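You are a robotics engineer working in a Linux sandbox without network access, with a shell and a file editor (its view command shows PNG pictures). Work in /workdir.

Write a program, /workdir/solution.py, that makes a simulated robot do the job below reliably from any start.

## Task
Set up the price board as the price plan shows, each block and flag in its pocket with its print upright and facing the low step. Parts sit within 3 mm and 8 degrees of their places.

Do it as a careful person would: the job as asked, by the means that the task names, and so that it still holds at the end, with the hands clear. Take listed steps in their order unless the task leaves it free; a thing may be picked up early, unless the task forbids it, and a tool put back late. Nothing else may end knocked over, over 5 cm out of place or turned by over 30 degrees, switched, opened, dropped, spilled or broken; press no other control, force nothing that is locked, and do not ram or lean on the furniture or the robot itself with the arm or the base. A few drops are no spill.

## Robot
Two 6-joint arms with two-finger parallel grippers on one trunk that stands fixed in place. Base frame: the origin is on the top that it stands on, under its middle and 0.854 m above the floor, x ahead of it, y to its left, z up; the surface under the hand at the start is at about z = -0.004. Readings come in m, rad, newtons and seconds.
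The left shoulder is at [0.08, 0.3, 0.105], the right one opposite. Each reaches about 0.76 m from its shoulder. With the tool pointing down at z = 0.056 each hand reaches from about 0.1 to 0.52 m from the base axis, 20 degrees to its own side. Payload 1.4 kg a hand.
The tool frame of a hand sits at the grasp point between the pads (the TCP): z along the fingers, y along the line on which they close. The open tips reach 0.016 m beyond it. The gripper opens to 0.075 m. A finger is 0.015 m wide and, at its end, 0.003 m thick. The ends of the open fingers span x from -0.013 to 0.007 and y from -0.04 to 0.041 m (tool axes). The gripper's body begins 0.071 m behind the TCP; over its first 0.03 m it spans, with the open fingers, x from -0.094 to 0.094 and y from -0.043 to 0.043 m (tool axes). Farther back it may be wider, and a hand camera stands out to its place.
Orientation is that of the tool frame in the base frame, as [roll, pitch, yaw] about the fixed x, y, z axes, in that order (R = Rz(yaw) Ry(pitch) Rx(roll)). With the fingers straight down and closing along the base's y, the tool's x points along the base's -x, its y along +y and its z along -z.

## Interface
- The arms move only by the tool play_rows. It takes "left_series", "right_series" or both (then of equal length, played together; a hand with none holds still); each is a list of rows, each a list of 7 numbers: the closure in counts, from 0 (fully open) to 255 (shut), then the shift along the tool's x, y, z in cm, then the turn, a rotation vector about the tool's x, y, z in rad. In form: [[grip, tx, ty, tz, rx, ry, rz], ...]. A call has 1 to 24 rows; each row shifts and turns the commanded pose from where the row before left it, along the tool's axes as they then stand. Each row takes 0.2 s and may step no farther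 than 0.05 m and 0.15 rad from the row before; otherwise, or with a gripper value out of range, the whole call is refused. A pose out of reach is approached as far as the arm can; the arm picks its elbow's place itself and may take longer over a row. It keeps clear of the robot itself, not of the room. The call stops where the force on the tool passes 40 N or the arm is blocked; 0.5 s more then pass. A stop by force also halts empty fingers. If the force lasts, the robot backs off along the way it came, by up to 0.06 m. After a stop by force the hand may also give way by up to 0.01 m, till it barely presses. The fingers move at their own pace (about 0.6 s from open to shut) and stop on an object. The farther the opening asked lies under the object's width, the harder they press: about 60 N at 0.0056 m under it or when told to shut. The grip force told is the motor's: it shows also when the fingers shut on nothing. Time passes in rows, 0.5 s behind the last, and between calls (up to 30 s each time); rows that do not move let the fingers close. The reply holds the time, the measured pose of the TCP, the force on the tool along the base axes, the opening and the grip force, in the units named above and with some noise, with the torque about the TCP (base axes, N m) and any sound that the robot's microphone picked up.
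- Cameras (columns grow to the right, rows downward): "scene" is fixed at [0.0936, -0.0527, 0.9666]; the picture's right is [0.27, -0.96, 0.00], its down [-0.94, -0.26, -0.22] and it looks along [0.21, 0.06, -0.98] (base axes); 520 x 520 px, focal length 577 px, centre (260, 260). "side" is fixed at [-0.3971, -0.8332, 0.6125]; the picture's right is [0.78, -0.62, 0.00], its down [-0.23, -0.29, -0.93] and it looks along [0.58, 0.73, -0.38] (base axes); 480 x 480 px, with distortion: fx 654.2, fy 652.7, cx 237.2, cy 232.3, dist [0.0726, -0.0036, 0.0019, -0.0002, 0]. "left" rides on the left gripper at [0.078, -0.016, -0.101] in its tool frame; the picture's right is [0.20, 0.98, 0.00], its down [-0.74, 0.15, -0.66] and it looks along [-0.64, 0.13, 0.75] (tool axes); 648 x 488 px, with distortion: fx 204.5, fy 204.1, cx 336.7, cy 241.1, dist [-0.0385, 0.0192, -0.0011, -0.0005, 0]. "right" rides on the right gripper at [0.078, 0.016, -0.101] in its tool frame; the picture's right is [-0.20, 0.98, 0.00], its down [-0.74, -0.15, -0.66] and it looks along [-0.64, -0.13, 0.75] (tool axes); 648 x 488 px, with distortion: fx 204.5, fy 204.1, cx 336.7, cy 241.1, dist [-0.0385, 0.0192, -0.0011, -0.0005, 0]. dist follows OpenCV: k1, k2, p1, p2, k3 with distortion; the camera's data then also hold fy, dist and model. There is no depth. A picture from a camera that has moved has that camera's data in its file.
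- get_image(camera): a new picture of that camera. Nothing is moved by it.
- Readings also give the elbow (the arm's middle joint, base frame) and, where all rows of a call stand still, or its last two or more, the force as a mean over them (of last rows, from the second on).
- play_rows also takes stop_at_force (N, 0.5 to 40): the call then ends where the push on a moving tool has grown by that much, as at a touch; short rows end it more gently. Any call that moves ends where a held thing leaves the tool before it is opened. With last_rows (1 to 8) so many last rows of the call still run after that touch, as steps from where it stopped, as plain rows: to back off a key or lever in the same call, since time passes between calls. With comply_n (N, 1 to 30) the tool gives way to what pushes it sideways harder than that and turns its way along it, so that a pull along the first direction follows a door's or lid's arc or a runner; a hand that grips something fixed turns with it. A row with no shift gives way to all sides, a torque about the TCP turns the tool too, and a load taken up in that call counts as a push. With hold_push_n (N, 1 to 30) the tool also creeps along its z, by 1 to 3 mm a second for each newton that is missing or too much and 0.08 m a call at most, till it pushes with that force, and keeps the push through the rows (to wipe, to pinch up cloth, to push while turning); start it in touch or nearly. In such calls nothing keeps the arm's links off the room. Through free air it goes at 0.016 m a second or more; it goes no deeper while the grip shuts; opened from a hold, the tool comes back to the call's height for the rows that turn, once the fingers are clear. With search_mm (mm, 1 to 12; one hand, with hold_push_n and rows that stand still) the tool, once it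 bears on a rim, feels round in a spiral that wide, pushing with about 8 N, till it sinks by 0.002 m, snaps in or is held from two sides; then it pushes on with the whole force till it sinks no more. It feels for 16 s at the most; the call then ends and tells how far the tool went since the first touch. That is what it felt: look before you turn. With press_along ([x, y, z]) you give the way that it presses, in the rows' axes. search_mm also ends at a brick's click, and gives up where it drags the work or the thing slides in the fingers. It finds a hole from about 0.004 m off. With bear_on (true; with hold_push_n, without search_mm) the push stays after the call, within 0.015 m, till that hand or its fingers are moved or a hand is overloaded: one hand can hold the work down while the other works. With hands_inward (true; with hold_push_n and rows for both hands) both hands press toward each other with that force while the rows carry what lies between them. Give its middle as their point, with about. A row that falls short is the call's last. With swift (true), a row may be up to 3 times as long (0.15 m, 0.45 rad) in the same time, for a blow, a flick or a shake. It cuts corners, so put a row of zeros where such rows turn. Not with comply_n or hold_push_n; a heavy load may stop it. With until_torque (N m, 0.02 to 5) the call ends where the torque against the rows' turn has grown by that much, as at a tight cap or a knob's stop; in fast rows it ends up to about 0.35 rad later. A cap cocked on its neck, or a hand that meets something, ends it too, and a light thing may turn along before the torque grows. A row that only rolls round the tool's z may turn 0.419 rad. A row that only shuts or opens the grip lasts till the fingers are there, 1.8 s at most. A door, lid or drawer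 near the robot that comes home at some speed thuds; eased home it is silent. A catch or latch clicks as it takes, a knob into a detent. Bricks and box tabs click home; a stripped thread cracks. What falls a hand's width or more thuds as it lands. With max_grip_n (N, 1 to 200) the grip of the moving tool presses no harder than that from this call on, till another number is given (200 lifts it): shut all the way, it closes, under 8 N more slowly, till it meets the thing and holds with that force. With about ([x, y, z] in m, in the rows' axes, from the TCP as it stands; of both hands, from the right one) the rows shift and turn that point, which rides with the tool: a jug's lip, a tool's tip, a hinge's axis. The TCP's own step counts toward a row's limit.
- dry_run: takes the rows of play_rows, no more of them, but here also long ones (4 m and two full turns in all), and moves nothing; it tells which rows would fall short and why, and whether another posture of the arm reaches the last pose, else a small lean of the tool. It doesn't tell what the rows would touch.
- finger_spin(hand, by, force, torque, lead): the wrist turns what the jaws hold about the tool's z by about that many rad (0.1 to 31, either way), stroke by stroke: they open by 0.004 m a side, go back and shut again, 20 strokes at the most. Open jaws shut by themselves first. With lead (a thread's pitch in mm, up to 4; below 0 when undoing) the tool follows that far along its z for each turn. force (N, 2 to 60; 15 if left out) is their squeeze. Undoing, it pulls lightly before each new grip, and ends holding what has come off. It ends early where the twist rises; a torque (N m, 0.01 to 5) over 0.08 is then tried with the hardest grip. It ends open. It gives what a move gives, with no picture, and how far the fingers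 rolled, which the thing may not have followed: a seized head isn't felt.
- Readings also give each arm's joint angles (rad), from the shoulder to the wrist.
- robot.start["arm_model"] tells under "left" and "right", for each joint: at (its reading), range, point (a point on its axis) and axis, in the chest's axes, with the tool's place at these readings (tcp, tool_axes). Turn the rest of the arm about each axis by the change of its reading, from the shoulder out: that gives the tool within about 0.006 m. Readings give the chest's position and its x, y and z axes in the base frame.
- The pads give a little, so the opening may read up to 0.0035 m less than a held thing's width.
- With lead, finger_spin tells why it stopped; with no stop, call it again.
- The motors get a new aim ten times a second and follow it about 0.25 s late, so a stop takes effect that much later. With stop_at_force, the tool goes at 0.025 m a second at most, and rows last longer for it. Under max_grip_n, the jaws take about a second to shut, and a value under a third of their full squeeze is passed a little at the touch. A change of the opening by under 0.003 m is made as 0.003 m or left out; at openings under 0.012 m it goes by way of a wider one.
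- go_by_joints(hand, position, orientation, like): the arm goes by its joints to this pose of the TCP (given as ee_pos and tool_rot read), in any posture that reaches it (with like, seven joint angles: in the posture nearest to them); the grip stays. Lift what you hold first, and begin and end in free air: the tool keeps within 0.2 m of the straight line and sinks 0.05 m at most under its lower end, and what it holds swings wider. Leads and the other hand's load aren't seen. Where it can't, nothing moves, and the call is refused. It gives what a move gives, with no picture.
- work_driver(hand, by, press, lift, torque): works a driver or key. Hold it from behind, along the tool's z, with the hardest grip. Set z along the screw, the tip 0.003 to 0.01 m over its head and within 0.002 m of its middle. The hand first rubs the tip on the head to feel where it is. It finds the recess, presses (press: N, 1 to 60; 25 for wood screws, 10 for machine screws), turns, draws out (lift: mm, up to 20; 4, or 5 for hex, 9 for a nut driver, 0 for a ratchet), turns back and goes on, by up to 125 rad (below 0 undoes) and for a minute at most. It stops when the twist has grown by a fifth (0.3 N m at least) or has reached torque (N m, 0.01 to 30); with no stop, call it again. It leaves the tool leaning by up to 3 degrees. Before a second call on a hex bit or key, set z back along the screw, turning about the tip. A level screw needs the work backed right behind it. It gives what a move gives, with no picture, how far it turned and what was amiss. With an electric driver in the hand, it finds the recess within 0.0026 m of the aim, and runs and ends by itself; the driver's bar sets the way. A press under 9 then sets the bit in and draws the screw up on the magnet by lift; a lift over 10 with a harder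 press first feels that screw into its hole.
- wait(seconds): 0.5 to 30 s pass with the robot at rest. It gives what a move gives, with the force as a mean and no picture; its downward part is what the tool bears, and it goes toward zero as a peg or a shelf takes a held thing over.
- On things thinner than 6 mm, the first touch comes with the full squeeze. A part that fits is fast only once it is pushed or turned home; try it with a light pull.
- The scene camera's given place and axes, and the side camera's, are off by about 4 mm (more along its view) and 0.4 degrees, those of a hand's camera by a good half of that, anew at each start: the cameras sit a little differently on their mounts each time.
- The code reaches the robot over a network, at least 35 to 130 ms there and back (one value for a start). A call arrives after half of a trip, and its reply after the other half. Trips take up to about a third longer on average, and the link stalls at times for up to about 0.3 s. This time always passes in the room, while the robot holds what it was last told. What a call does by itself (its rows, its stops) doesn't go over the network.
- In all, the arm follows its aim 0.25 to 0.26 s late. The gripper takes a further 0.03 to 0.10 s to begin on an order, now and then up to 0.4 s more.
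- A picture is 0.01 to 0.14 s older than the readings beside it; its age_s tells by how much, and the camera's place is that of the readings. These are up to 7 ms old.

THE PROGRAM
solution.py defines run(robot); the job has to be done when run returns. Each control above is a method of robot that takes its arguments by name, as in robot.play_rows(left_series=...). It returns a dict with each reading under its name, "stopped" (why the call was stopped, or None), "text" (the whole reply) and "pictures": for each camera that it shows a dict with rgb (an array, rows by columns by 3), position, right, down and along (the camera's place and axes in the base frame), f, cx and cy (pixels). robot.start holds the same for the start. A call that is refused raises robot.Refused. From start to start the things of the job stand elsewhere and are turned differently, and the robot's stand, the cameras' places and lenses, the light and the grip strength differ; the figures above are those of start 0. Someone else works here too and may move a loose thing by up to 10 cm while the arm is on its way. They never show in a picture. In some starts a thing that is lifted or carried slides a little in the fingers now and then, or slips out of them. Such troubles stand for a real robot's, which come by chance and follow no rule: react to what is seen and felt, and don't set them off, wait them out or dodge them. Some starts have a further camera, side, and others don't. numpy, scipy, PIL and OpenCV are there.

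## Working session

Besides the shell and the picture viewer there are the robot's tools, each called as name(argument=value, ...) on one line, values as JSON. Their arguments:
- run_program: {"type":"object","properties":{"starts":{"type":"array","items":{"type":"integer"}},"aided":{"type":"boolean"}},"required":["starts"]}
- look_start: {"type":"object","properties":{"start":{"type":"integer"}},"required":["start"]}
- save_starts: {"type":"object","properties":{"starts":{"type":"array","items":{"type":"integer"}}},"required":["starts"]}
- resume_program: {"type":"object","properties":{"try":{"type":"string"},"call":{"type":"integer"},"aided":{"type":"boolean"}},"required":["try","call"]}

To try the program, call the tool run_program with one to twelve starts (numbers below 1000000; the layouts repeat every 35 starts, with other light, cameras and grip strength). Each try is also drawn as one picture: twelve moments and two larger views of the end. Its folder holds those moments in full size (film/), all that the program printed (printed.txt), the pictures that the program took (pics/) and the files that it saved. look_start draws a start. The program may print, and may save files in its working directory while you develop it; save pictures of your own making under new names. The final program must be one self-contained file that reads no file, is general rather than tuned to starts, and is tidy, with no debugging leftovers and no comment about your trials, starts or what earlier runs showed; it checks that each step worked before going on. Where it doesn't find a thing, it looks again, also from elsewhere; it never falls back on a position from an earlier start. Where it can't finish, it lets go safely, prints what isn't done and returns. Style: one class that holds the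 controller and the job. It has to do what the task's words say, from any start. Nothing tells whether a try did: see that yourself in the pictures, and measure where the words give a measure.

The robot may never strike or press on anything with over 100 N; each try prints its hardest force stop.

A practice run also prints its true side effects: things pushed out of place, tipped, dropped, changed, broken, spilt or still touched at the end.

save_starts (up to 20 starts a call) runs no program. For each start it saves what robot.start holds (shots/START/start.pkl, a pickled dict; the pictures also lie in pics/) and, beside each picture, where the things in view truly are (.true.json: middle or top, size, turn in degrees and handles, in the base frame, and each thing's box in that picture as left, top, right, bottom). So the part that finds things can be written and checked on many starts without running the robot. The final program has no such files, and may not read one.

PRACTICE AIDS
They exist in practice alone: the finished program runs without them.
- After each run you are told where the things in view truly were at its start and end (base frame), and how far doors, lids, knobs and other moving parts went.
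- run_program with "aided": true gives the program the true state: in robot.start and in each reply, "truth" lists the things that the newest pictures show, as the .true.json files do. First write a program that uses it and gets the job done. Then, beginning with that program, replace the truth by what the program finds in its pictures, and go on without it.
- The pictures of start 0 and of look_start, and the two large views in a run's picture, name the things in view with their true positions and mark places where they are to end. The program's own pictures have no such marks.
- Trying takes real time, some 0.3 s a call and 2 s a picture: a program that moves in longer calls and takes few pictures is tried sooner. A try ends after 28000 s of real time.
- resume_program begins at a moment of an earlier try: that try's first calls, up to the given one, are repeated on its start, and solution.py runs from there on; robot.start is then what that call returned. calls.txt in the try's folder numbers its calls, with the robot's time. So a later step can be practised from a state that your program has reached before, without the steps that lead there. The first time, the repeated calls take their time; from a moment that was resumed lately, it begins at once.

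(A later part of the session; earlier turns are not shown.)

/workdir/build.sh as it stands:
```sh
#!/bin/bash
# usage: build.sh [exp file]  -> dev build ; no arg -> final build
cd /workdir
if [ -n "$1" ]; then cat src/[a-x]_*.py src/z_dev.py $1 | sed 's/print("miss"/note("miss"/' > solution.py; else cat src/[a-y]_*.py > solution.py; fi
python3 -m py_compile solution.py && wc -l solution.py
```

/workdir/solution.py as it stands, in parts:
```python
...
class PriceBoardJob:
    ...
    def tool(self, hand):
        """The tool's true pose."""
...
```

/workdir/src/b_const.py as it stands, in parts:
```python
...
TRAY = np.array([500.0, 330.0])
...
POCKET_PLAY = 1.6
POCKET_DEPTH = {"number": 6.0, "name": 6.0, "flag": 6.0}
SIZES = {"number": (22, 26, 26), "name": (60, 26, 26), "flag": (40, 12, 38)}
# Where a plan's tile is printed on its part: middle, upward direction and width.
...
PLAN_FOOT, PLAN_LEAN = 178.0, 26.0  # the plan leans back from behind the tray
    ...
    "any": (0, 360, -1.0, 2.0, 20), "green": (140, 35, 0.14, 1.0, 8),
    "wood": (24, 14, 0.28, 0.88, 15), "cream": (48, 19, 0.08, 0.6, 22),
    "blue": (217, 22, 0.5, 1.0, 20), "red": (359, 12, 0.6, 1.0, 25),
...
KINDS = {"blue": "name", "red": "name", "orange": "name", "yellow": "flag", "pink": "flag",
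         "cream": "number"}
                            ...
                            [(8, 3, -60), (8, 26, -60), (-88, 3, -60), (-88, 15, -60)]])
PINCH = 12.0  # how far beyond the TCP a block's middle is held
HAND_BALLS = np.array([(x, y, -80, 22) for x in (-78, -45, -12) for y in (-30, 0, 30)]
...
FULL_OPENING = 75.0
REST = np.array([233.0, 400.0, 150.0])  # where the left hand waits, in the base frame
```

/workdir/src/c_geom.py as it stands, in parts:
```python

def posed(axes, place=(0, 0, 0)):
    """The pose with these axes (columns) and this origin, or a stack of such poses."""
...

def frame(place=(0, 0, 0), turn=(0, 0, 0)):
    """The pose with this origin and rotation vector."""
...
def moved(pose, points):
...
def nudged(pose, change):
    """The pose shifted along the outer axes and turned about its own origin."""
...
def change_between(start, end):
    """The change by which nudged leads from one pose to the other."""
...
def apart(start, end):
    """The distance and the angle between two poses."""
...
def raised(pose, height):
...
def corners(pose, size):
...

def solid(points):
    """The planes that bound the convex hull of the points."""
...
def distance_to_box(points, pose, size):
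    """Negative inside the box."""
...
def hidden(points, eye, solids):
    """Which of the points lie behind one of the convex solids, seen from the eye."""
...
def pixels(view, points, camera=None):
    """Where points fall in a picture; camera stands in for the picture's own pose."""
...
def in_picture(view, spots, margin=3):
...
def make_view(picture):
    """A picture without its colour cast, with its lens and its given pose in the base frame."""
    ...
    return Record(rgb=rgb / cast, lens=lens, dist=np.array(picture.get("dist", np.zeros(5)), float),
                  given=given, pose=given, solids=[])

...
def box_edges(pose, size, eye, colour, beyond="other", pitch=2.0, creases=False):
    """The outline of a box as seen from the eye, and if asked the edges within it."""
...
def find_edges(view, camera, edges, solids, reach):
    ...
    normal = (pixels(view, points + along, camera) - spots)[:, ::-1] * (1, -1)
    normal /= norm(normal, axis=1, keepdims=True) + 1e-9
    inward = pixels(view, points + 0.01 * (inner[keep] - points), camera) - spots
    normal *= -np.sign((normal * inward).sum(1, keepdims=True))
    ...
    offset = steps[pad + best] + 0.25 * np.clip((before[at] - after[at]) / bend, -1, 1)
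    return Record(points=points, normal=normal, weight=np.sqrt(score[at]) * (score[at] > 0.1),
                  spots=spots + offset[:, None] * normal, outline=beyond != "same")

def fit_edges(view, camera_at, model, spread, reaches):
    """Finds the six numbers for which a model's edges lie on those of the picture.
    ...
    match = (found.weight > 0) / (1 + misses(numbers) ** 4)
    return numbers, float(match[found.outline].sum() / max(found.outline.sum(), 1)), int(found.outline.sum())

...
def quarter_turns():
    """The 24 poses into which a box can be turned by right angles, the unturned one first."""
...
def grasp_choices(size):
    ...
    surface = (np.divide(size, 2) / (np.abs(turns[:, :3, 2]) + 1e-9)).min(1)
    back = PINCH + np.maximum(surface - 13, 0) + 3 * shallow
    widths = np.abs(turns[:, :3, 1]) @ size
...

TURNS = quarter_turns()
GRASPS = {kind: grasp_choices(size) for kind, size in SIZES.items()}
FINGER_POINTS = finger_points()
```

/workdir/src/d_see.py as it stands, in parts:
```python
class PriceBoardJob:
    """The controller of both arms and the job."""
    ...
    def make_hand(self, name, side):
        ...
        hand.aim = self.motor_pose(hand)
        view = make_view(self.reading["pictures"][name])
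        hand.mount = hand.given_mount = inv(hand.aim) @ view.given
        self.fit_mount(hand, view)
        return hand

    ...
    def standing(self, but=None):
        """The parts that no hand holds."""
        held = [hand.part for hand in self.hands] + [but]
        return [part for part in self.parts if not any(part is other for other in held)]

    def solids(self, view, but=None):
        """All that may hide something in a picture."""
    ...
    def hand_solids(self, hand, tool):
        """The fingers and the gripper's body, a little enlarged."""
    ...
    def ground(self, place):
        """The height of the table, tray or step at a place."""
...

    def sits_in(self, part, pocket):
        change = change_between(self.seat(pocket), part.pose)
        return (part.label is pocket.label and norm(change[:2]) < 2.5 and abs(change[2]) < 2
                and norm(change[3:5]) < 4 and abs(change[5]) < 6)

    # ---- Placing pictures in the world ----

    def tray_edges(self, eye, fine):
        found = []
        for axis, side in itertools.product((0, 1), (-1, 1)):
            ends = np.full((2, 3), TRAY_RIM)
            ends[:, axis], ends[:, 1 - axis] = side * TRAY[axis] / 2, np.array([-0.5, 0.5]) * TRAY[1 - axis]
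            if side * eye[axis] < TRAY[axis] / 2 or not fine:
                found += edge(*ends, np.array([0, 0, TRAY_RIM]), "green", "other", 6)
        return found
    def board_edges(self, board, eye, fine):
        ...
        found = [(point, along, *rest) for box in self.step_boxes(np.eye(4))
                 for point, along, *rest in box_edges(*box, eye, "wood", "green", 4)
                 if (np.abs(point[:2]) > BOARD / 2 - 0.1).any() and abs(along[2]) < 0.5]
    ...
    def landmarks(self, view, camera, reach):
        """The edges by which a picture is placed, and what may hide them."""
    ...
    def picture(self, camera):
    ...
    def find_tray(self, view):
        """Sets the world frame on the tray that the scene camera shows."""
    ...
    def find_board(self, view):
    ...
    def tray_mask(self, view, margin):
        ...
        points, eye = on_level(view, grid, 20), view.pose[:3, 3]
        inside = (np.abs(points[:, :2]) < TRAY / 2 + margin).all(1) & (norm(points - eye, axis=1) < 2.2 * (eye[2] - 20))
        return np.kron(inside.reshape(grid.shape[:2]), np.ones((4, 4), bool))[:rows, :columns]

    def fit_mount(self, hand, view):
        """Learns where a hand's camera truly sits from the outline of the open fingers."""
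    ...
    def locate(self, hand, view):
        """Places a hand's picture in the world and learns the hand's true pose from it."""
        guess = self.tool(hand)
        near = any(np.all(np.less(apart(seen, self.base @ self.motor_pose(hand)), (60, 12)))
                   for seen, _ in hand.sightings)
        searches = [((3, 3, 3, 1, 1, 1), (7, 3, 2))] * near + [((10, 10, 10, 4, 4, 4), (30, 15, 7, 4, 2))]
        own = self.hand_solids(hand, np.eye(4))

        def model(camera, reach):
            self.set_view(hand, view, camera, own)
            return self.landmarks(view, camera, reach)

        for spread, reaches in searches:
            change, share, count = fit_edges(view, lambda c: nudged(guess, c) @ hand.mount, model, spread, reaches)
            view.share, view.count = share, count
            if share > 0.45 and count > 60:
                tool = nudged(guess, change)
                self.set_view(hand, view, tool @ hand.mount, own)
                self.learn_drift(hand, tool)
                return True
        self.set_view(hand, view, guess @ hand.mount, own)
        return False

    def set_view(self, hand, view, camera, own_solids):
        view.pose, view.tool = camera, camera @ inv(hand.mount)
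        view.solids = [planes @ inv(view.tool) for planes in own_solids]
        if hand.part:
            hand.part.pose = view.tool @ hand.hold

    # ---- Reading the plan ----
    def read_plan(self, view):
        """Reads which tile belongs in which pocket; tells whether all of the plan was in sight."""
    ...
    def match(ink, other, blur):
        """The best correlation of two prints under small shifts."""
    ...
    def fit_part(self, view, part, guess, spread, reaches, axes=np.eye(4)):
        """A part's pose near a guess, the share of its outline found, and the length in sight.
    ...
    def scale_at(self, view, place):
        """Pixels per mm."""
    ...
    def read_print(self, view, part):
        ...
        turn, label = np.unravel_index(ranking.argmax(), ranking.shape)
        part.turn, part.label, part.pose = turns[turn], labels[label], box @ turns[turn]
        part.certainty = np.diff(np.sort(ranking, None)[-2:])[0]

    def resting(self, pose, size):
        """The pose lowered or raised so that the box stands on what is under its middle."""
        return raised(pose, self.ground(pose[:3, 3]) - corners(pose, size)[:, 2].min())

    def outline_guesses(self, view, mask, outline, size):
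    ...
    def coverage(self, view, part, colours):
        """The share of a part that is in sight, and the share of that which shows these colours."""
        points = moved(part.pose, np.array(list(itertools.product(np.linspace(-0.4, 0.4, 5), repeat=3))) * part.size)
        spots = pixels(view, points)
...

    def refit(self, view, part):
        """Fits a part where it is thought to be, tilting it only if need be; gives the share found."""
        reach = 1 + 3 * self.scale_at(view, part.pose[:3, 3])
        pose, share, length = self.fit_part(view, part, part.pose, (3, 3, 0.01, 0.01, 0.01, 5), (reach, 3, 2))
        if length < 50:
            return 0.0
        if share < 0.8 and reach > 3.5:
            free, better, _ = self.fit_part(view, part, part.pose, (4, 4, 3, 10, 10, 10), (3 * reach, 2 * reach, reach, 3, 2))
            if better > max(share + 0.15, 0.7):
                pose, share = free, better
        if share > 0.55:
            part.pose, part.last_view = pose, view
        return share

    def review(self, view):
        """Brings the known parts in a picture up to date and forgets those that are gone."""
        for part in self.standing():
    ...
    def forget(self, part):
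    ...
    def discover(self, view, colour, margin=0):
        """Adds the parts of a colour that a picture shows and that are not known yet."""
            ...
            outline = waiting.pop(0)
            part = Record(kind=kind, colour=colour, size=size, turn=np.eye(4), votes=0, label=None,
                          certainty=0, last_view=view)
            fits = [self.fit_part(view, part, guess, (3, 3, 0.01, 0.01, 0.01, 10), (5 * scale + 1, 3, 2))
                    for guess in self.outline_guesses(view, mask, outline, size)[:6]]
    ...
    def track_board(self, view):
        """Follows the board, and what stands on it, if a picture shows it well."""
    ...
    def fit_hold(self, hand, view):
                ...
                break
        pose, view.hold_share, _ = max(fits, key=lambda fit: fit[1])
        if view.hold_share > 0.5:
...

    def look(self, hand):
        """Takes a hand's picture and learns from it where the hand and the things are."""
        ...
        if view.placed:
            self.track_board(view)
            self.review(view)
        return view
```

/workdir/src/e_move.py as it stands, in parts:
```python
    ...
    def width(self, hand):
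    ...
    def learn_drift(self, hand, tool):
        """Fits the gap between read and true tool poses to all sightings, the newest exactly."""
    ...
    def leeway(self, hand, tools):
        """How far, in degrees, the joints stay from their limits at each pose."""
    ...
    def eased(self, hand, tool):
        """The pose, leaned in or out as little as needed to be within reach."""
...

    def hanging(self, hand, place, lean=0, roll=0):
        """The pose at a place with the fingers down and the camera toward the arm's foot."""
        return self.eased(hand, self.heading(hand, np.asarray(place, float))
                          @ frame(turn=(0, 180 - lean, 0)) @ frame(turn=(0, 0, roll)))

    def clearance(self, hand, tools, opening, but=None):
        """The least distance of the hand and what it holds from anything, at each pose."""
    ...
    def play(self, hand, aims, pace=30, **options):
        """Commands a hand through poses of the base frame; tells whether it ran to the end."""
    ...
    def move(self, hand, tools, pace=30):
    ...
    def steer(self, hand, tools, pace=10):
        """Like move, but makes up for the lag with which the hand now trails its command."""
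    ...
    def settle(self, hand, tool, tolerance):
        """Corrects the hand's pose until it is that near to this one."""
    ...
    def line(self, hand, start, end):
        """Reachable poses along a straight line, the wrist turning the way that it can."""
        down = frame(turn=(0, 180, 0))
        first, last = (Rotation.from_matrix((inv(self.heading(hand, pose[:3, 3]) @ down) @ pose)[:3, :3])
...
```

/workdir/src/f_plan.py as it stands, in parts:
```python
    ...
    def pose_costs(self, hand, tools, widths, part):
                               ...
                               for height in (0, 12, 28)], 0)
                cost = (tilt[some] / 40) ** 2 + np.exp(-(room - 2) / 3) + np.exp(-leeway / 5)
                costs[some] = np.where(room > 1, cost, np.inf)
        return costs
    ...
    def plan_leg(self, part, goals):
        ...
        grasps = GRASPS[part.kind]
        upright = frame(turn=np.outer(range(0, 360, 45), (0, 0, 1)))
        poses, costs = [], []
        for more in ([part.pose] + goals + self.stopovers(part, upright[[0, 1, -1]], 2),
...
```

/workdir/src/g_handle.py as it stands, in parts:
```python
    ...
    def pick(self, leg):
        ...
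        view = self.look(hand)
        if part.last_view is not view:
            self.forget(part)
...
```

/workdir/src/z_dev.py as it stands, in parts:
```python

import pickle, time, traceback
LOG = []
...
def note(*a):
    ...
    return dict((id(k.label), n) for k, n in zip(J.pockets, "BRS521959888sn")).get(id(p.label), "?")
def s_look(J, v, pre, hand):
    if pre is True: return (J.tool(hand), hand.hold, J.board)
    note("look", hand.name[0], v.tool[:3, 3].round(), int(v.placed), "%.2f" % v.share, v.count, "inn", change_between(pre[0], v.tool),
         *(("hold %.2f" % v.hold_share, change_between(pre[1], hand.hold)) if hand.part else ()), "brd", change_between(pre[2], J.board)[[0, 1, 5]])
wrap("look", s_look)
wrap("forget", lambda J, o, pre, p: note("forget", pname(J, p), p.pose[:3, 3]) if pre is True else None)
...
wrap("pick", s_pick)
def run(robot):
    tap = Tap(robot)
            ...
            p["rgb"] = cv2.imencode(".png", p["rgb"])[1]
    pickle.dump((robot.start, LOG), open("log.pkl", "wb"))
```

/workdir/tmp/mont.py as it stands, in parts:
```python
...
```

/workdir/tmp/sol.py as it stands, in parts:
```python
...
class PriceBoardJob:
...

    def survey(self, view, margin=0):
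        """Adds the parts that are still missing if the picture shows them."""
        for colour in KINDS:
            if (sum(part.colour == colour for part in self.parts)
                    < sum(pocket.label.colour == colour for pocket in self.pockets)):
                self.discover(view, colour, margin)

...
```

```bash
cd /workdir && python3 - <<'EOF'
s=open('src/z_dev.py').read()
s=s.replace("import pickle, time, traceback","import pickle, time, traceback, copy\nSNAPS = {}")
s=s.replace("""    if pre is True: return (J.tool(hand), hand.hold, J.board)
""","""    if pre is True:
        SNAPS[len(LOG) + 1] = copy.deepcopy({k: v for k, v in J.__dict__.items() if k not in ("robot", "reading")}, {id(l): l for l in J.labels})
        return (J.tool(hand), hand.hold, J.board)
""")
s=s.replace("pickle.dump((robot.start, LOG)","pickle.dump((robot.start, LOG, SNAPS)")
open('src/z_dev.py','w').write(s)
s=open('src/d_see.py').read()
s=s.replace("part.pose, part.last_view = pose, view","part.pose = pose\n            view.found.append(part)")
s=s.replace("""votes=0, label=None,
                          certainty=0, last_view=view)""","votes=0, label=None, certainty=0)")
open('src/d_see.py','w').write(s)
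s=open('src/c_geom.py').read()
s=s.replace("solids=[])","solids=[], found=[])")
s=s.replace('''def posed(''','''def among(thing, things):
    return any(thing is other for other in things)


def posed(''',1)
open('src/c_geom.py','w').write(s)
s=open('src/g_handle.py').read()
s=s.replace("if part.last_view is not view:","if not among(part, view.found):")
open('src/g_handle.py','w').write(s)
EOF
./build.sh exp/e1.py; mkdir -p runs/006b && cd runs/006b && python3 - <<'EOF'
import sys,pickle,cv2
sys.path.insert(0,'/workdir')
import solution
st,L=pickle.load(open('../006_start0/log.pkl','rb'))
class F:
    start=st; Refused=Exception; k=0
    def __getattr__(s,n):
        def c(**kw):
            name,_,out=L[F.k]; F.k+=1; assert name==n
            for p in out.get('pictures',{}).values(): p['rgb']=cv2.imdecode(p['rgb'],1)
            return out
        return c
solution.run(F())
print(L[9][2])
EOF
tail -1 notes.txt; ls -la; cd ../../tmp; cat >> lib.py <<'EOF'
import copy
_cache={}
def runlog(run):
    if run not in _cache: _cache[run]=pickle.load(open(glob.glob(f'/workdir/runs/{run}/log.pkl')[0],'rb'))
    return _cache[run]
def pic(run,n):
    name,kw,out=runlog(run)[1][n-1]; p=dict(out['pictures'][kw['camera']]); p['rgb']=cv2.imdecode(p['rgb'],1); return p
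def snap(run,n):
    st,L,S=runlog(run)
    J=PriceBoardJob.__new__(PriceBoardJob); J.__dict__.update(copy.deepcopy(S[n]))
    J.reading=[o for nm,_,o in L[:n] if nm!='get_image'][-1]
    cam=L[n-1][1]['camera']
    J.robot=Record(get_image=lambda camera:{'pictures':{camera:pic(run,n)}})
    return J,J.hands[cam=='right']
def draw(J,v,k=1):
    im=overlay(J,v,None,k)
    for h in J.hands:
        if h.part:
            for p,*_ in box_edges(h.part.pose,h.part.size,v.pose[:3,3],'any','other',1.5,True):
                x,y=((pixels(v,p)+.5)*k).astype(int); im[y:y+1,x:x+1]=(255,0,255)
    return im
EOF
cat > v.py <<'EOF'
from lib import *
ims=[]
crop='-c' in sys.argv
for a in sys.argv[1:]:
    if a[0]=='-': continue
    run,idx=a.split(':')
    for n in map(int,idx.split(',')):
        J,h=snap(run,n); g=J.tool(h); v=J.look(h)
        print(run,n,v.placed,'%.2f'%v.share,v.count,change_between(g,v.tool),getattr(v,'hold_share',''))
        im=draw(J,v,2)[250:650,440:870] if crop else draw(J,v)[:400]
        ims.append(cv2.putText(im.copy(),str(n),(5,20),0,.6,(0,255,255),2))
import os
if os.path.exists('m0.png'): os.remove('m0.png')
mont(ims,'m0.png',3 if crop else 2,1)
EOF
python3 v.py 006b:38,107,93,221
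```

```text
1276 solution.py
{'stopped': None, 'text': "time_s: 26.9\nleft_ee_pos: [0.4354, 0.075, 0.1076]\nleft_tool_rot: [-3.123, 0.185, 1.596]\nleft_wrist_force: [7.5, -4.1, 2.3]\nleft_torque: [-0.02, 0.0, -0.04]\nleft_gripper_width: 0.0481\nleft_grip_force: 0.0\nleft_joint angles: [0.56, 0.716, 0.0, 0.901, 1.438, 1.407, -0.981]\nleft_elbow: [0.224, 0.197, 0.304]\nright_ee_pos: [0.242, -0.3994, 0.1545]\nright_tool_rot: [3.119, 0.01, 2.665]\nright_wrist_force: [0.0, 0.3, -0.7]\nright_torque: [0.01, -0.01, -0.01]\nright_gripper_width: 0.075\nright_grip_force: 0.1\nright_joint angles: [-0.511, -0.084, 0.0, 1.785, 1.429, 1.548, -0.035]\nright_elbow: [0.0579, -0.2989, 0.368]\nleft joints allow a turn about the tool's z of: [1.047, -3.142]\nchest position: [-0.0001, 0.0, 0.105]\nchest axes: [[1.0, 0.0, 0.0], [0.0, 1.0, 0.0], [0.0, 0.0, 1.0]]", 'time_s': 26.9, 'left_ee_pos': [0.4354, 0.075, 0.1076], 'left_tool_rot': [-3.123, 0.185, 1.596], 'left_wrist_force': [7.5, -4.1, 2.3], 'left_torque': [-0.02, 0.0, -0.04], 'left_gripper_width': 0.0481, 'left_grip_force': 0.0, 'left_joint angles': [0.56, 0.716, 0.0, 0.901, 1.438, 1.407, -0.981], 'left_elbow': [0.224, 0.197, 0.304], 'right_ee_pos': [0.242, -0.3994, 0.1545], 'right_tool_rot': [3.119, 0.01, 2.665], 'right_wrist_force': [0.0, 0.3, -0.7], 'right_torque': [0.01, -0.01, -0.01], 'right_gripper_width': 0.075, 'right_grip_force': 0.1, 'right_joint angles': [-0.511, -0.084, 0.0, 1.785, 1.429, 1.548, -0.035], 'right_elbow': [0.0579, -0.2989, 0.368], "left joints allow a turn about the tool's z of": [1.047, -3.142], 'chest position': [-0.0001, 0.0, 0.105], 'chest axes': [[1.0, 0.0, 0.0], [0.0, 1.0, 0.0], [0.0, 0.0, 1.0]], 'pictures': {}}
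288 END real 21 cpu 22
total 36656
drwxr-xr-x  2 agent agent     4096 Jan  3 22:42 .
drwxr-xr-x 10 agent agent     4096 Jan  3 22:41 ..
-rw-r--r--  1 agent agent 37512657 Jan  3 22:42 log.pkl
-rw-r--r--  1 agent agent    11107 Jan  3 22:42 notes.txt
006b 38 False 0.43 367 [ 0.  0.  0.  0.  0. -0.] 
006b 107 False 0.44 450 [ 0. -0.  0.  0. -0. -0.] 
006b 93 True 0.57 348 [-0.07 -0.37  1.01  0.05 -0.08  0.1 ] 0.8044116740069476
006b 221 True 0.56 460 [-2.37 -2.28 -2.18 -0.73  0.57  0.22] 0.8418966569045973
```

View /workdir/tmp/m0.png

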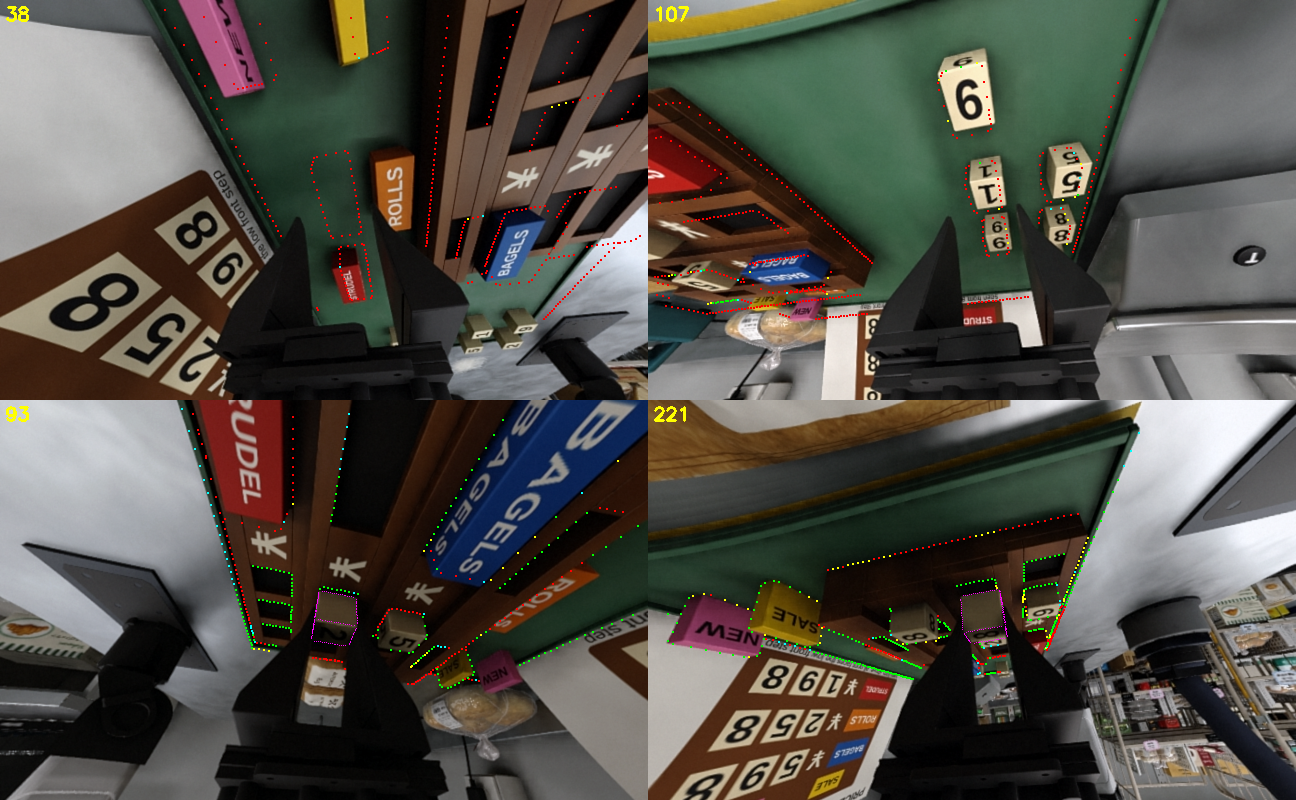

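```bash
cd /workdir/tmp && cat > t_cat.py <<'EOF'
from lib import *
from collections import defaultdict
S=defaultdict(lambda:np.zeros(3))
for run in sys.argv[1:]:
  for n in runlog(run)[2]:
    J,h=snap(run,n); v=J.picture(h.name)
    if not J.locate(h,v): continue
    e,s=J.landmarks(v,v.pose,2)
    cats=defaultdict(list)
    for x in e: cats[x[3],x[4],'foot' if x[0][2]<1 else ''].append(x)
    for k,ee in cats.items():
        f=find_edges(v,v.pose,ee,s,2)
        if f is None: continue
        m=((pixels(v,f.points)-f.spots)*f.normal).sum(1)
        S[k]+=len(m),(f.weight>0).sum(),((f.weight>0)&(abs(m)<1)).sum()
for k,a in sorted(S.items()): print(k,int(a[0]),a[1:]/a[0])
EOF
python3 t_cat.py 006b; sed -i 's/if share > 0.45 and count > 60/if share > 0.4 and count > 60/' ../src/d_see.py; python3 v.py 006b:38,107,40,109
```

```text
('blue', 'maybe other', '') 697 [0.85 0.74]
('blue', 'maybe other', 'foot') 26 [0.88 0.85]
('cream', 'maybe other', '') 1911 [0.87 0.68]
('cream', 'maybe other', 'foot') 260 [0.93 0.77]
('green', 'other', '') 4995 [0.82 0.75]
('orange', 'maybe other', '') 110 [0.96 0.93]
('orange', 'maybe other', 'foot') 70 [1.   0.96]
('pink', 'maybe other', '') 371 [0.94 0.86]
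('pink', 'maybe other', 'foot') 124 [0.91 0.49]
('red', 'maybe other', '') 723 [0.81 0.71]
('red', 'maybe other', 'foot') 87 [0.99 0.99]
('wood', 'darker', '') 9513 [0.81 0.79]
('wood', 'green', '') 4373 [0.53 0.51]
('wood', 'green', 'foot') 1795 [0.82 0.78]
('yellow', 'maybe other', '') 502 [0.96 0.9 ]
('yellow', 'maybe other', 'foot') 117 [0.97 0.71]
006b 38 True 0.43 367 [ 0.9  -7.04  2.02 -1.93 -0.36 -0.1 ] 
006b 107 True 0.44 450 [ 4.41  5.85 -4.54  2.72 -1.85 -0.33] 
006b 40 True 0.59 190 [ 4.05 -6.09  0.03 -1.81 -1.93 -0.45] 
006b 109 True 0.66 155 [-2.3   4.19 -3.76  1.02 -0.44 -0.22] 
```

View /workdir/tmp/m0.png

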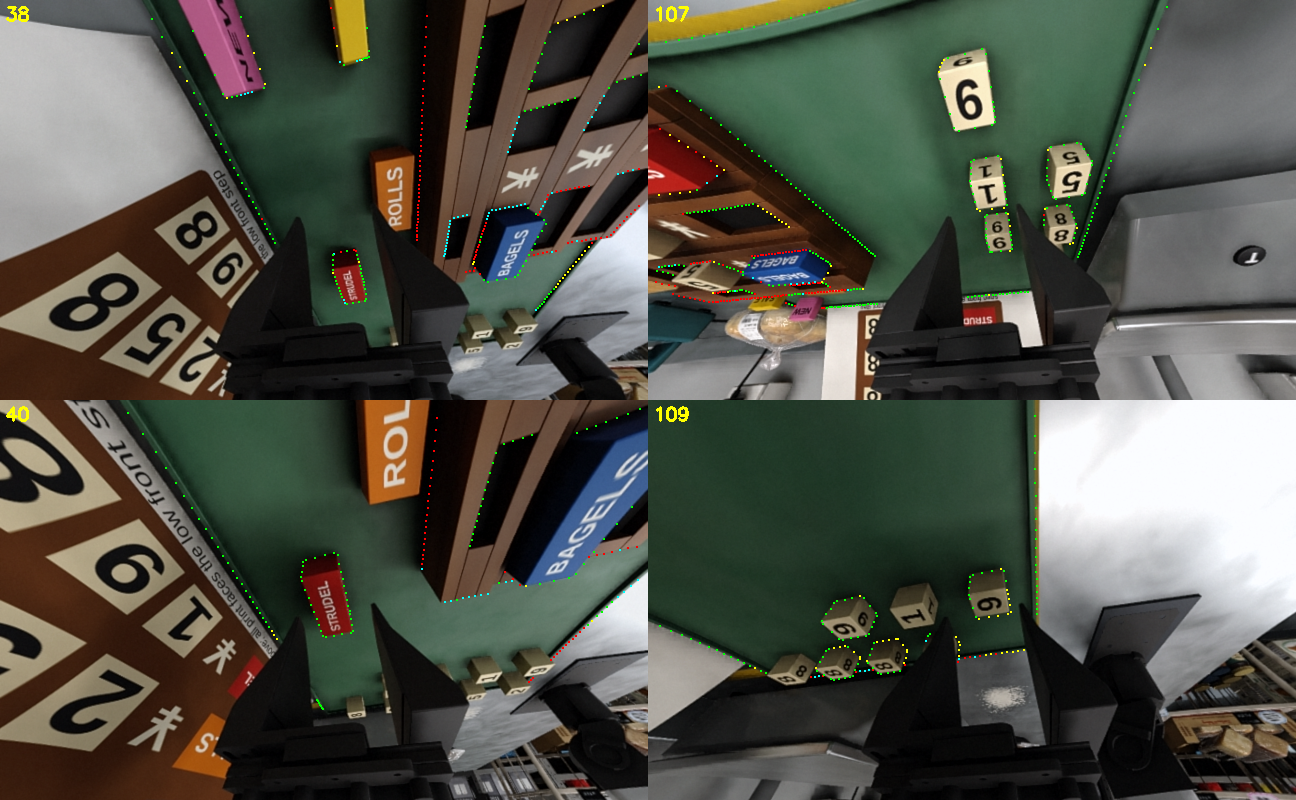

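```bash
cd /workdir && python3 - <<'EOF'
s=open('src/b_const.py').read()
s=s.replace('{"number": 6.0, "name": 6.0, "flag": 6.0}','{"number": 8.0, "name": 8.0, "flag": 12.0}').replace("PINCH = 12.0","PINCH = 13.5").replace('"wood": (24, 14, 0.28','"wood": (24, 14, 0.2')
open('src/b_const.py','w').write(s)
s=open('src/c_geom.py').read()
s=s.replace("""    normal /= norm(normal, axis=1, keepdims=True) + 1e-9
    inward""","""    scale = norm(normal, axis=1) + 1e-9
    normal /= scale[:, None]
    inward""")
s=s.replace("""    return Record(points=points, normal=normal, weight=np.sqrt(score[at]) * (score[at] > 0.1),
                  spots=spots + offset[:, None] * normal, outline=beyond != "same")""","""    length = np.minimum(scale, 1.2)
    return Record(points=points, normal=normal, weight=length * np.sqrt(score[at]) * (score[at] > 0.1),
                  spots=spots + offset[:, None] * normal, outline=length * (beyond != "same"))""")
s=s.replace("""    return numbers, float(match[found.outline].sum() / max(found.outline.sum(), 1)), int(found.outline.sum())""","""    return numbers, float(match @ found.outline / max(found.outline.sum(), 1)), np.count_nonzero(found.outline)""")
s=s.replace("+ 3 * shallow","+ 2.5 * shallow")
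open('src/c_geom.py','w').write(s)

s=open('src/d_see.py').read()
s=s.replace('box_edges(*box, eye, "wood", "green", 4)','box_edges(*box, eye, "wood", "other" if fine else "green", 4)')
s=s.replace("""        return [part for part in self.parts if not any(part is other for other in held)]""","""        return [part for part in self.parts if not among(part, held)]""")
s=s.replace("""        view = make_view(self.reading["pictures"][name])
        hand.mount = hand.given_mount = inv(hand.aim) @ view.given
        self.fit_mount(hand, view)
""","""        hand.view = make_view(self.reading["pictures"][name])
        hand.mount = hand.given_mount = inv(hand.aim) @ hand.view.given
        self.fit_mount(hand, hand.view)
""")
i=s.index("    def sits_in"); j=s.index("    # ---- Placing pictures")
s=s[:i]+'''    def sits_in(self, part, pocket):
        change = change_between(self.seat(pocket), part.pose)
        return (part.label is pocket.label and norm(change[:3]) < PLACE_TOLERANCE
                and norm(change[3:]) < TURN_TOLERANCE)

    def open_pockets(self):
        return [pocket for pocket in self.pockets
                if not any(self.sits_in(part, pocket) for part in self.standing())]

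    def loose_parts(self):
        return [part for part in self.standing()
                if not any(self.sits_in(part, pocket) for pocket in self.pockets)]

'''+s[j:]
i=s.index("        near = any(np.all"); j=s.index("    def set_view")
s=s[:i]+'''        own = self.hand_solids(hand, np.eye(4))

        def model(camera, reach):
            self.set_view(hand, view, camera, own)
            return self.landmarks(view, camera, reach)

        wide = (8, 8, 8, 3, 3, 3), (28, 14, 7, 4, 2)
        searches = [(guess, (4, 4, 4, 1.5, 1.5, 1.5), (10, 5, 3, 2)), (guess, *wide)]
        searches += [(nudged(guess, 3 * side * unit), *wide) for unit in np.eye(6)[3:] for side in (-1, 1)]
        tool, best = guess, 0.4
        for k, (start, spread, reaches) in enumerate(searches):
            change, share, count = fit_edges(view, lambda c: nudged(start, c) @ hand.mount, model, spread, reaches)
            if share > best and count > 60:
                tool, best = nudged(start, change), share
            if best > 0.72 - 0.06 * k and tool is not guess:
                break
        view.share, view.count = best, count
        self.set_view(hand, view, tool @ hand.mount, own)
        if tool is not guess:
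            self.learn_drift(hand, tool)
        return tool is not guess

'''+s[j:]
s=s.replace("""        part.turn, part.label, part.pose = turns[turn], labels[label], box @ turns[turn]
""","""        part.turn, part.label = turns[turn], labels[label]
        part.pose = with_foot(box @ part.turn, part.size, foot(part.pose, part.size))
""")
s=s.replace("""        return raised(pose, self.ground(pose[:3, 3]) - corners(pose, size)[:, 2].min())
""","""        return with_foot(pose, size, self.ground(pose[:3, 3]))

    def settled(self, part):
        \"\"\"A part's pose, laid flat on the ground or on a pocket's floor if it is nearly so.\"\"\"
        level = levelled(part.pose)
        seats = [seat for seat in map(self.seat, self.pockets) if norm((seat - level)[:2, 3]) < 4]
        choices = [self.resting(level, part.size)] + [raised(level, (seat - level)[2, 3]) for seat in seats]
        return next((pose for pose in choices if np.all(np.less(apart(pose, part.pose), (4, 7)))), part.pose)
""")
i=s.index("    def refit"); j=s.index("    def review")
s=s[:i]+'''    def refit(self, view, part):
        """Fits a part where it is thought to be, tilting it only if need be; gives the share found."""
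        reach = 1 + 3 * self.scale_at(view, part.pose[:3, 3])
        pose, share, length = self.fit_part(view, part, self.settled(part), LEVEL_SPREAD, (reach, 3, 2))
        if length < 50:
            return 0.0
        if share < 0.8 and reach > 3.5:
            free, better, _ = self.fit_part(view, part, part.pose, (4, 4, 3, 10, 10, 10), (3 * reach, 2 * reach, reach, 3, 2))
            if better > max(share + 0.15, 0.7):
                pose, share = free, better
        if share > 0.55:
            part.pose = pose
            view.found.append(part)
        return share

'''+s[j:]
s=s.replace("guess, (3, 3, 0.01, 0.01, 0.01, 10), (5","guess, LEVEL_SPREAD, (5")
s=s.replace("""    def look(self, hand):""","""    def survey(self, view, margin=0):
        self.review(view)
        for colour in KINDS:
            self.discover(view, colour, margin)

    def look(self, hand, margin=0):""")
s=s.replace("""            self.track_board(view)
            self.review(view)
""","""            self.track_board(view)
            if self.labels:
                self.survey(view, margin)
""")
s=s.replace("""        inside = (np.abs(points[:, :2]) < TRAY / 2 + margin).all(1) & (norm(points - eye, axis=1) < 2.2 * (eye[2] - 20))
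""","""        inside = (np.abs(points[:, :2]) < TRAY / 2 + margin).all(1) & (points[:, 1] < PLAN_FOOT)
        inside &= norm(points - eye, axis=1) < 2.2 * (eye[2] - 20)
""")
open('src/d_see.py','w').write(s)

s=open('src/c_geom.py').read()
s=s.replace('''def solid(points):''','''def foot(pose, size):
    """The height of a box's lowest corner."""
    return corners(pose, size)[:, 2].min()


def with_foot(pose, size, height):
    return raised(pose, height - foot(pose, size))


def levelled(pose):
    """The pose turned as little as possible to have one axis upright."""
    axis = pose[:3, np.abs(pose[2, :3]).argmax()]
    turn, _ = Rotation.align_vectors([(0, 0, np.sign(axis[2]))], [axis])
    return posed(turn.as_matrix() @ pose[:3, :3], pose[:3, 3])


def solid(points):''',1)
open('src/c_geom.py','w').write(s)
s=open('src/b_const.py').read()
s=s.replace('''SIZES = {''','''PLACE_TOLERANCE, TURN_TOLERANCE = 3.0, 7.0
SIZES = {''',1)
s+='''LEVEL_SPREAD = (3, 3, 1e-3, 1e-3, 1e-3, 8)  # how far a fit may move a part that lies flat
'''
open('src/b_const.py','w').write(s)

s=open('src/f_plan.py').read()
s=s.replace("""                cost = (tilt[some] / 40) ** 2 + np.exp(-(room - 2) / 3) + np.exp(-leeway / 5)
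""","""                camera_height = tools[some, 2, :3] @ hand.mount[:3, 3]
                cost = ((tilt[some] / 40) ** 2 + (np.maximum(98 - camera_height, 0) / 28) ** 2
                        + np.exp(-(room - 2) / 3) + np.exp(-leeway / 5))
""")
open('src/f_plan.py','w').write(s)
EOF
cat > src/g_handle.py <<'EOF'

    # ---- Handling parts ----

    def holding(self, hand):
        """Tells whether the part is still in the fingers, and forgets it if it is not."""
        if hand.part and self.width(hand) < 6:
            self.forget(hand.part)
            hand.part = None
        return hand.part is not None

    def roomy_opening(self, hand, tool, width, part):
        """The opening that leaves the fingers the most room around a part."""
        tools = np.array([raised(tool, height) for height in (0, 12, 24)])
        return min(FULL_OPENING, width + max((8, 12, 16, 22), key=lambda extra: (
            extra / 6 + min(extra / 2, self.clearance(hand, tools, width + extra, part).min()))))

    def pick(self, leg):
        """Takes the part up if it still is as the leg was planned; tells whether it is held."""
        hand, part, planned, label = leg.hand, leg.part, leg.part.pose, leg.part.label
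        hand.opening = self.roomy_opening(hand, planned @ leg.grasp, leg.width, part)
        if not self.travel(hand, raised(planned @ leg.grasp, 34)):
            return False
        if not among(part, self.look(hand).found):
            self.forget(part)
            return False
        if part.label is not label or np.any(np.greater(apart(planned, part.pose), (6, 8))):
            return False
        goal = part.pose @ leg.grasp
        self.move(hand, [self.eased(hand, raised(goal, height)) for height in (28, 24, 14, 2)], 10)
        if apart(self.tool(hand), goal)[0] < 9:
            self.settle(hand, goal, 1.5)
            self.grip(hand, 0)
            if -4 < self.width(hand) - leg.width < 1.5:
                hand.part, hand.hold = part, inv(leg.grasp)
                hand.hold[[0, 2], 3] = (inv(self.tool(hand)) @ part.pose)[[0, 2], 3]
                return True
            self.grip(hand, max(leg.width, self.width(hand)) + 10)
        self.withdraw(hand)
        return False

    def withdraw(self, hand):
        """Lifts the open hand off a part and looks at it."""
        tool = self.tool(hand)
        self.move(hand, [self.eased(hand, raised(tool, height)) for height in (12, 24, 40)], 12)
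        return self.look(hand)

    def bring(self, hand, pose):
        """Carries the held part to a pose in free air; tells whether it got there."""
        self.move(hand, [self.eased(hand, raised(self.tool(hand), 16))], 8)
        arrived = self.holding(hand) and self.travel(hand, pose @ inv(hand.hold))
        if not self.holding(hand):
            self.grip(hand, FULL_OPENING)
        self.look(hand)
        return self.holding(hand) and arrived

    def laying_costs(self, hand, poses):
        """How awkward it is to bring the part into each pose, as it now lies in the fingers."""
        return self.pose_costs(hand, np.array(poses) @ inv(hand.hold), np.full(len(poses), self.width(hand)), hand.part)

    def release(self, hand):
        """Lets the part go, and keeps it in mind only if it is then seen to be there."""
        if self.holding(hand):
            part, hand.part = hand.part, None
            part.pose = self.tool(hand) @ hand.hold
            part.pose = self.settled(part)
            self.grip(hand, self.width(hand) + 9)
            if not among(part, self.withdraw(hand).found):
                self.forget(part)

    def set_down(self, hand, pose=None):
        """Stands the held part on the tray in this pose or, failing that, wherever it can."""
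        part = hand.part
        for _ in range(3):
            if pose is None:
                flat = levelled(posed((self.tool(hand) @ hand.hold)[:3, :3]))
                choices = self.stopovers(part, SPINS @ flat, 5)
                pose = choices[self.laying_costs(hand, choices).argmin()]
            if not self.bring(hand, raised(pose, 14)) and not self.holding(hand):
                return
            if np.isfinite(self.laying_costs(hand, [pose])[0]) and self.has_room(part, pose):
                break
            pose = None
        pose = self.resting(self.tool(hand) @ hand.hold, part.size) if pose is None else pose
        self.move(hand, [raised(pose, 4) @ inv(hand.hold)], 8)
        self.steer(hand, [raised(pose, -1) @ inv(hand.hold)], 3)
        self.release(hand)

    def has_room(self, part, pose):
        """Tells whether no other part is where this one would be."""
        points = moved(pose, LATTICE * part.size)
        return all(distance_to_box(points, other.pose, other.size).min() > 2 for other in self.standing(part))

    def insert(self, hand, pocket):
        """Lowers the held part into its pocket, lining it up anew whenever it bears on the rim."""
        depth = POCKET_DEPTH[pocket.kind]

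        def tool_at(height):
            return raised(self.seat(pocket), height) @ inv(hand.hold)

        def can_go_on():
            return (self.holding(hand) and self.has_room(hand.part, self.seat(pocket))
                    and np.isfinite(self.laying_costs(hand, [raised(self.seat(pocket), 2)])[0]))

        attempts = 6 if self.bring(hand, raised(self.seat(pocket), depth + 12)) else 0
        for attempt in range(attempts):
            if not can_go_on():
                break
            self.move(hand, [tool_at(depth + 7), tool_at(depth + 4)], 6)
            self.settle(hand, tool_at(depth + 3), 1.0)
            self.look(hand)
            if not can_go_on():
                break
            self.settle(hand, tool_at(depth + 1.5), 0.6)
            turns = np.radians(np.arange(0, 720, 45)) if attempt else []
            circles = [frame((2 * np.cos(turn), 2 * np.sin(turn), 0)) @ tool_at(depth - 1 - turn / 4) for turn in turns]
            self.steer(hand, circles + [tool_at(-1)], 3)
            if not self.holding(hand):
                break
            self.look(hand)
            miss = change_between(self.seat(pocket), hand.part.pose)
            print("miss", miss.round(1))
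            if miss[2] < depth - 4 and norm(miss[:2]) < 4:
                if miss[2] > 1:
                    self.steer(hand, [raised(self.tool(hand), -miss[2] - 1)], 3)
                self.release(hand)
                return
            self.move(hand, [raised(self.tool(hand), depth + 5 - miss[2])], 5)
        if self.holding(hand):
            self.set_down(hand)
EOF
cat > src/h_job.py <<'EOF'

    # ---- Looking around ----

    def make_way(self, hand=None):
        """Parks all hands but this one."""
        for other in self.hands:
            if other is not hand:
                self.park(other)

    def views_of(self, points, count, margin=0):
        """Yields hand pictures from one place after another, each of the points seen least so far."""
        choices, weights = [], np.ones(len(points))
        blocking = self.solids(Record(solids=[]))
        for hand in self.hands:
            own = self.hand_solids(hand, np.eye(4))
            tools = np.array([self.hanging(hand, (x, y, 115), roll) for x in range(-210, 211, 60)
                              for y in (-130, -70, -10, 50) for roll in (-90, -45, 0, 45, 90)])
            safe = (self.clearance(hand, tools, FULL_OPENING) > 24) & (tools[:, 2, 2] < -0.9)
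            for tool in tools[safe & (self.leeway(hand, tools) > 1)]:
                camera = tool @ hand.mount
                seen = in_picture(hand.view, pixels(hand.view, points, camera), 15)
                seen &= ~hidden(points, camera[:3, 3], blocking + [planes @ inv(tool) for planes in own])
                worth = seen / np.sqrt(np.maximum(norm(points - camera[:3, 3], axis=1), 200))
                choices.append(Record(hand=hand, tool=tool, eye=camera[:3, 3], seen=seen, worth=worth))
        for _ in range(count):
            best = max(choices, key=lambda choice: (choice.worth @ weights) * (choice.seen @ weights))
            choices = [choice for choice in choices if norm(choice.eye - best.eye) > 50]
            weights[best.seen] *= 0.2
            self.make_way(best.hand)
            best.hand.opening = FULL_OPENING
            self.travel(best.hand, best.tool)
            yield self.look(best.hand, margin)

    def overview(self, margin=0):
        self.make_way()
        view = self.picture("scene")
        view.pose = self.scene_camera
        self.survey(view, margin)

    def missing(self):
        """How many of the plan's tiles have no known part."""
        return sum(max(0, sum(pocket.label is label for pocket in self.pockets)
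                       - sum(part.label is label for part in self.parts)) for label in self.labels)

    def search(self):
        """Looks for the missing parts on the tray and around it."""
        self.overview()
        if self.missing():
            self.overview(150)
        if self.missing():
            places = np.array([(x, y, 0) for x in range(-270, 271, 30) for y in range(-210, 151, 30)], float)
            places[:, 2] = [self.ground(place) + 20 for place in places]
            any(not self.missing() for _ in self.views_of(places, 6, 100))

    def examine(self, part):
        """Looks at a part from several sides until it is clear what it is and how it lies."""
        faces = moved(part.pose, np.r_[np.eye(3), -np.eye(3)] * (part.size / 2 + 0.1))
        any(part.certainty > 0.08 or not among(part, self.parts) for _ in self.views_of(faces, 4))
        part.examined = True

    def inspect(self):
        """Looks the board over, reads each part anew and forgets any that isn't found."""
        unseen = self.parts
        for part in unseen:
            part.votes, part.certainty = part.votes / 2, 0
        for view in self.views_of(np.array([moved(part.pose, part.size * (0, -0.5, 0.51)) for part in unseen]), 4):
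            unseen = [part for part in unseen if not among(part, view.found)]
            if not unseen:
                return
        for part in unseen:
            self.forget(part)

    # ---- The job ----

    def clear_view(self):
        """Lifts both hands and draws them back to where they hide nothing."""
        for hand in self.hands:
            lifted = raised(hand.aim, 30)
            rest = self.hanging(hand, REST * (1, hand.side, 1))
            hand.parked = self.play(hand, self.line(hand, hand.aim, lifted) + self.line(hand, lifted, rest))

    def prepare(self):
        """Finds the tray, the board, the plan and the parts; tells whether work can begin."""
        self.clear_view()
        for _ in range(3):
            view = self.picture("scene")
            if self.find_tray(view) and self.find_board(view) and self.read_plan(view):
                break
        if self.board is None:
            return False
        if self.labels:
            self.survey(view)
        for hand in self.hands:
            self.make_way(hand)
            for roll in (0, 70 * hand.side):
                self.travel(hand, self.hanging(hand, (-130 * hand.side, 10, 120), roll))
                self.look(hand)
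        if not self.labels:
            sheet = frame((0, PLAN_FOOT, 0), (90 - PLAN_LEAN, 0, 0))
            points = moved(sheet, [(x, up, 0) for x in range(-140, 141, 35) for up in range(10, 251, 40)])
            if not any(self.read_plan(view) for view in self.views_of(points, 8)):
                return False
            self.overview()
        return True

    def next_leg(self):
        """The next move toward the first open pocket that can be served, or None."""
        loose = self.loose_parts()
        for pocket in sorted(self.open_pockets(), key=lambda pocket: pocket.tries // 5):
            seat = self.seat(pocket)
            suitable = [part for part in loose if part.label is pocket.label and pocket.tries < 15]
            for part in sorted(suitable, key=lambda part: apart(part.pose, seat)[0]):
                leg = self.plan_leg(part, [seat])
                if leg:
                    leg.pocket = pocket
                    return leg
        return None

    def carry_out(self, leg):
        leg.pocket.tries += 1
        self.make_way(leg.hand)
        if not self.pick(leg):
            return
        if leg.last:
            self.insert(leg.hand, leg.pocket)
        else:
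            self.set_down(leg.hand, leg.end)

    def work(self):
        """Fills the pockets, and goes on until a look over the board finds nothing amiss."""
        given_up = 0
        for _ in range(4):
            while True:
                if self.missing() > given_up:
                    self.search()
                given_up = self.missing()
                leg = self.next_leg()
                if leg is None:
                    break
                if leg.part.certainty < 0.03 and not leg.part.examined:
                    self.examine(leg.part)
                else:
                    self.carry_out(leg)
            self.inspect()
            if not self.open_pockets():
                return
            given_up = 0

    def run(self):
        try:
            if self.prepare():
                self.work()
        finally:
            for hand in self.hands:
                if self.holding(hand):
                    self.set_down(hand)
            if self.board is not None:
                self.make_way()
        self.report()

    def report(self):
        if not self.pockets:
            print("Not done: the board or the plan could not be found.")
        for pocket in self.open_pockets():
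            print(f"Not done: the {pocket.kind} pocket at {pocket.x} mm on step {pocket.step + 1}.")
EOF
cat > src/y_run.py <<'EOF'


def run(robot):
    PriceBoardJob(robot).run()
EOF
python3 - <<'EOF'
s=open('src/e_move.py').read()
s=s.replace("def hanging(self, hand, place, lean=0, roll=0):","def hanging(self, hand, place, roll=0):").replace("frame(turn=(0, 180 - lean, 0))","frame(turn=(0, 180, 0))")
open('src/e_move.py','w').write(s)
s=open('src/c_geom.py').read()
s=s.replace("TURNS = quarter_turns()\n","TURNS = quarter_turns()\nSPINS = frame(turn=np.outer(range(0, 360, 45), (0, 0, 1)))\nLATTICE = np.array(list(itertools.product(np.linspace(-0.5, 0.5, 5), repeat=3)))\n")
open('src/c_geom.py','w').write(s)
s=open('src/f_plan.py').read()
s=s.replace("        upright = frame(turn=np.outer(range(0, 360, 45), (0, 0, 1)))\n","").replace("upright","SPINS")
open('src/f_plan.py','w').write(s)
s=open('src/d_see.py').read()
s=s.replace("np.array(list(itertools.product(np.linspace(-0.4, 0.4, 5), repeat=3))) * part.size","0.8 * LATTICE * part.size").replace("label=None, certainty=0)","label=None,\n                          certainty=0, examined=False)")
open('src/d_see.py','w').write(s)
s=open('src/z_dev.py').read()
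s=s.replace("def s_look(J, v, pre, hand):","def s_look(J, v, pre, hand, margin=0):")
s=s.replace("def run(robot):",'''def s_disc(J, o, pre, v, colour, margin=0):
    if pre is True: return (len(J.parts),)
    for p in J.parts[pre[0]:]:
        if len(LOG) > 5: note("NEW", pname(J, p), change_between(np.eye(4), p.pose), "share %.2f cert %.2f" % (p.share, p.certainty))
wrap("discover", s_disc)
for _n in ("search", "examine", "inspect", "set_down", "overview"):
    wrap(_n, lambda J, o, pre, *a, _n=_n: note(_n.upper(), "ASIDE" if _n == "set_down" and len(a) == 1 else "") if pre is True else None)
def s_ins(J, o, pre, hand, pk):
    if pre is True: return (hand.part,)
    note("SEATED", J.sits_in(pre[0], pk) and among(pre[0], J.parts), change_between(J.seat(pk), pre[0].pose))
wrap("insert", s_ins)
wrap("read_plan", lambda J, o, pre, v: note("PLAN", o, len(J.labels)) if pre is not True else None)
def run(robot):''')
open('src/z_dev.py','w').write(s)
EOF
cat > exp/full.py <<'EOF'
def main(robot):
    J = PriceBoardJob(robot)
    J.run()
    note("OPEN", len(J.open_pockets()), "parts", len(J.parts))
    J.picture("scene")
EOF
cd tmp; cat > t_all.py <<'EOF'
from lib import *
# re-run every logged look with the current code; report oddities
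for run in sys.argv[1:]:
  T=[];SH=[]
  for n in runlog(run)[2]:
    J,h=snap(run,n); before=list(J.parts); t0=time.time(); v=J.look(h); T.append(time.time()-t0); SH.append(v.share)
    if not v.placed: print(run,n,'unplaced')
    for p in J.parts:
        if not among(p,before): print(run,n,'new',p.colour,change_between(np.eye(4),p.pose).round(),'%.2f'%p.share)
    for p in before:
        if not among(p,J.parts): print(run,n,'lost',p.colour,p.pose[:3,3].round())
  print(run,'time %.2f max %.2f'%(np.mean(T),max(T)),'share',np.percentile(SH,[0,10,50]))
EOF
python3 t_all.py 006b | awk '{k=$3$4int($6/20)int($7/20); if(c[k]++<1) print}' | head -40; python3 - <<'EOF'
from lib import *
J,h=snap('006b',8)
for hand in J.hands:
    t=J.hanging(hand,(-130*hand.side,10,120),70*hand.side); print(hand.name,(t@hand.mount)[:3,3])
EOF
```

```text
006b 38 new orange [91. 49. 13.  0.  0. -2.] 0.89
006b 38 lost orange [95. 99. 13.]
006b 109 new cream [-163.  -70.   13.    0.    0.    2.] 1.00
006b time 0.49 max 0.84 share [0.61 0.65 0.78]
left [-208.77   17.72  218.74]
right [208.91   1.34 219.93]
```

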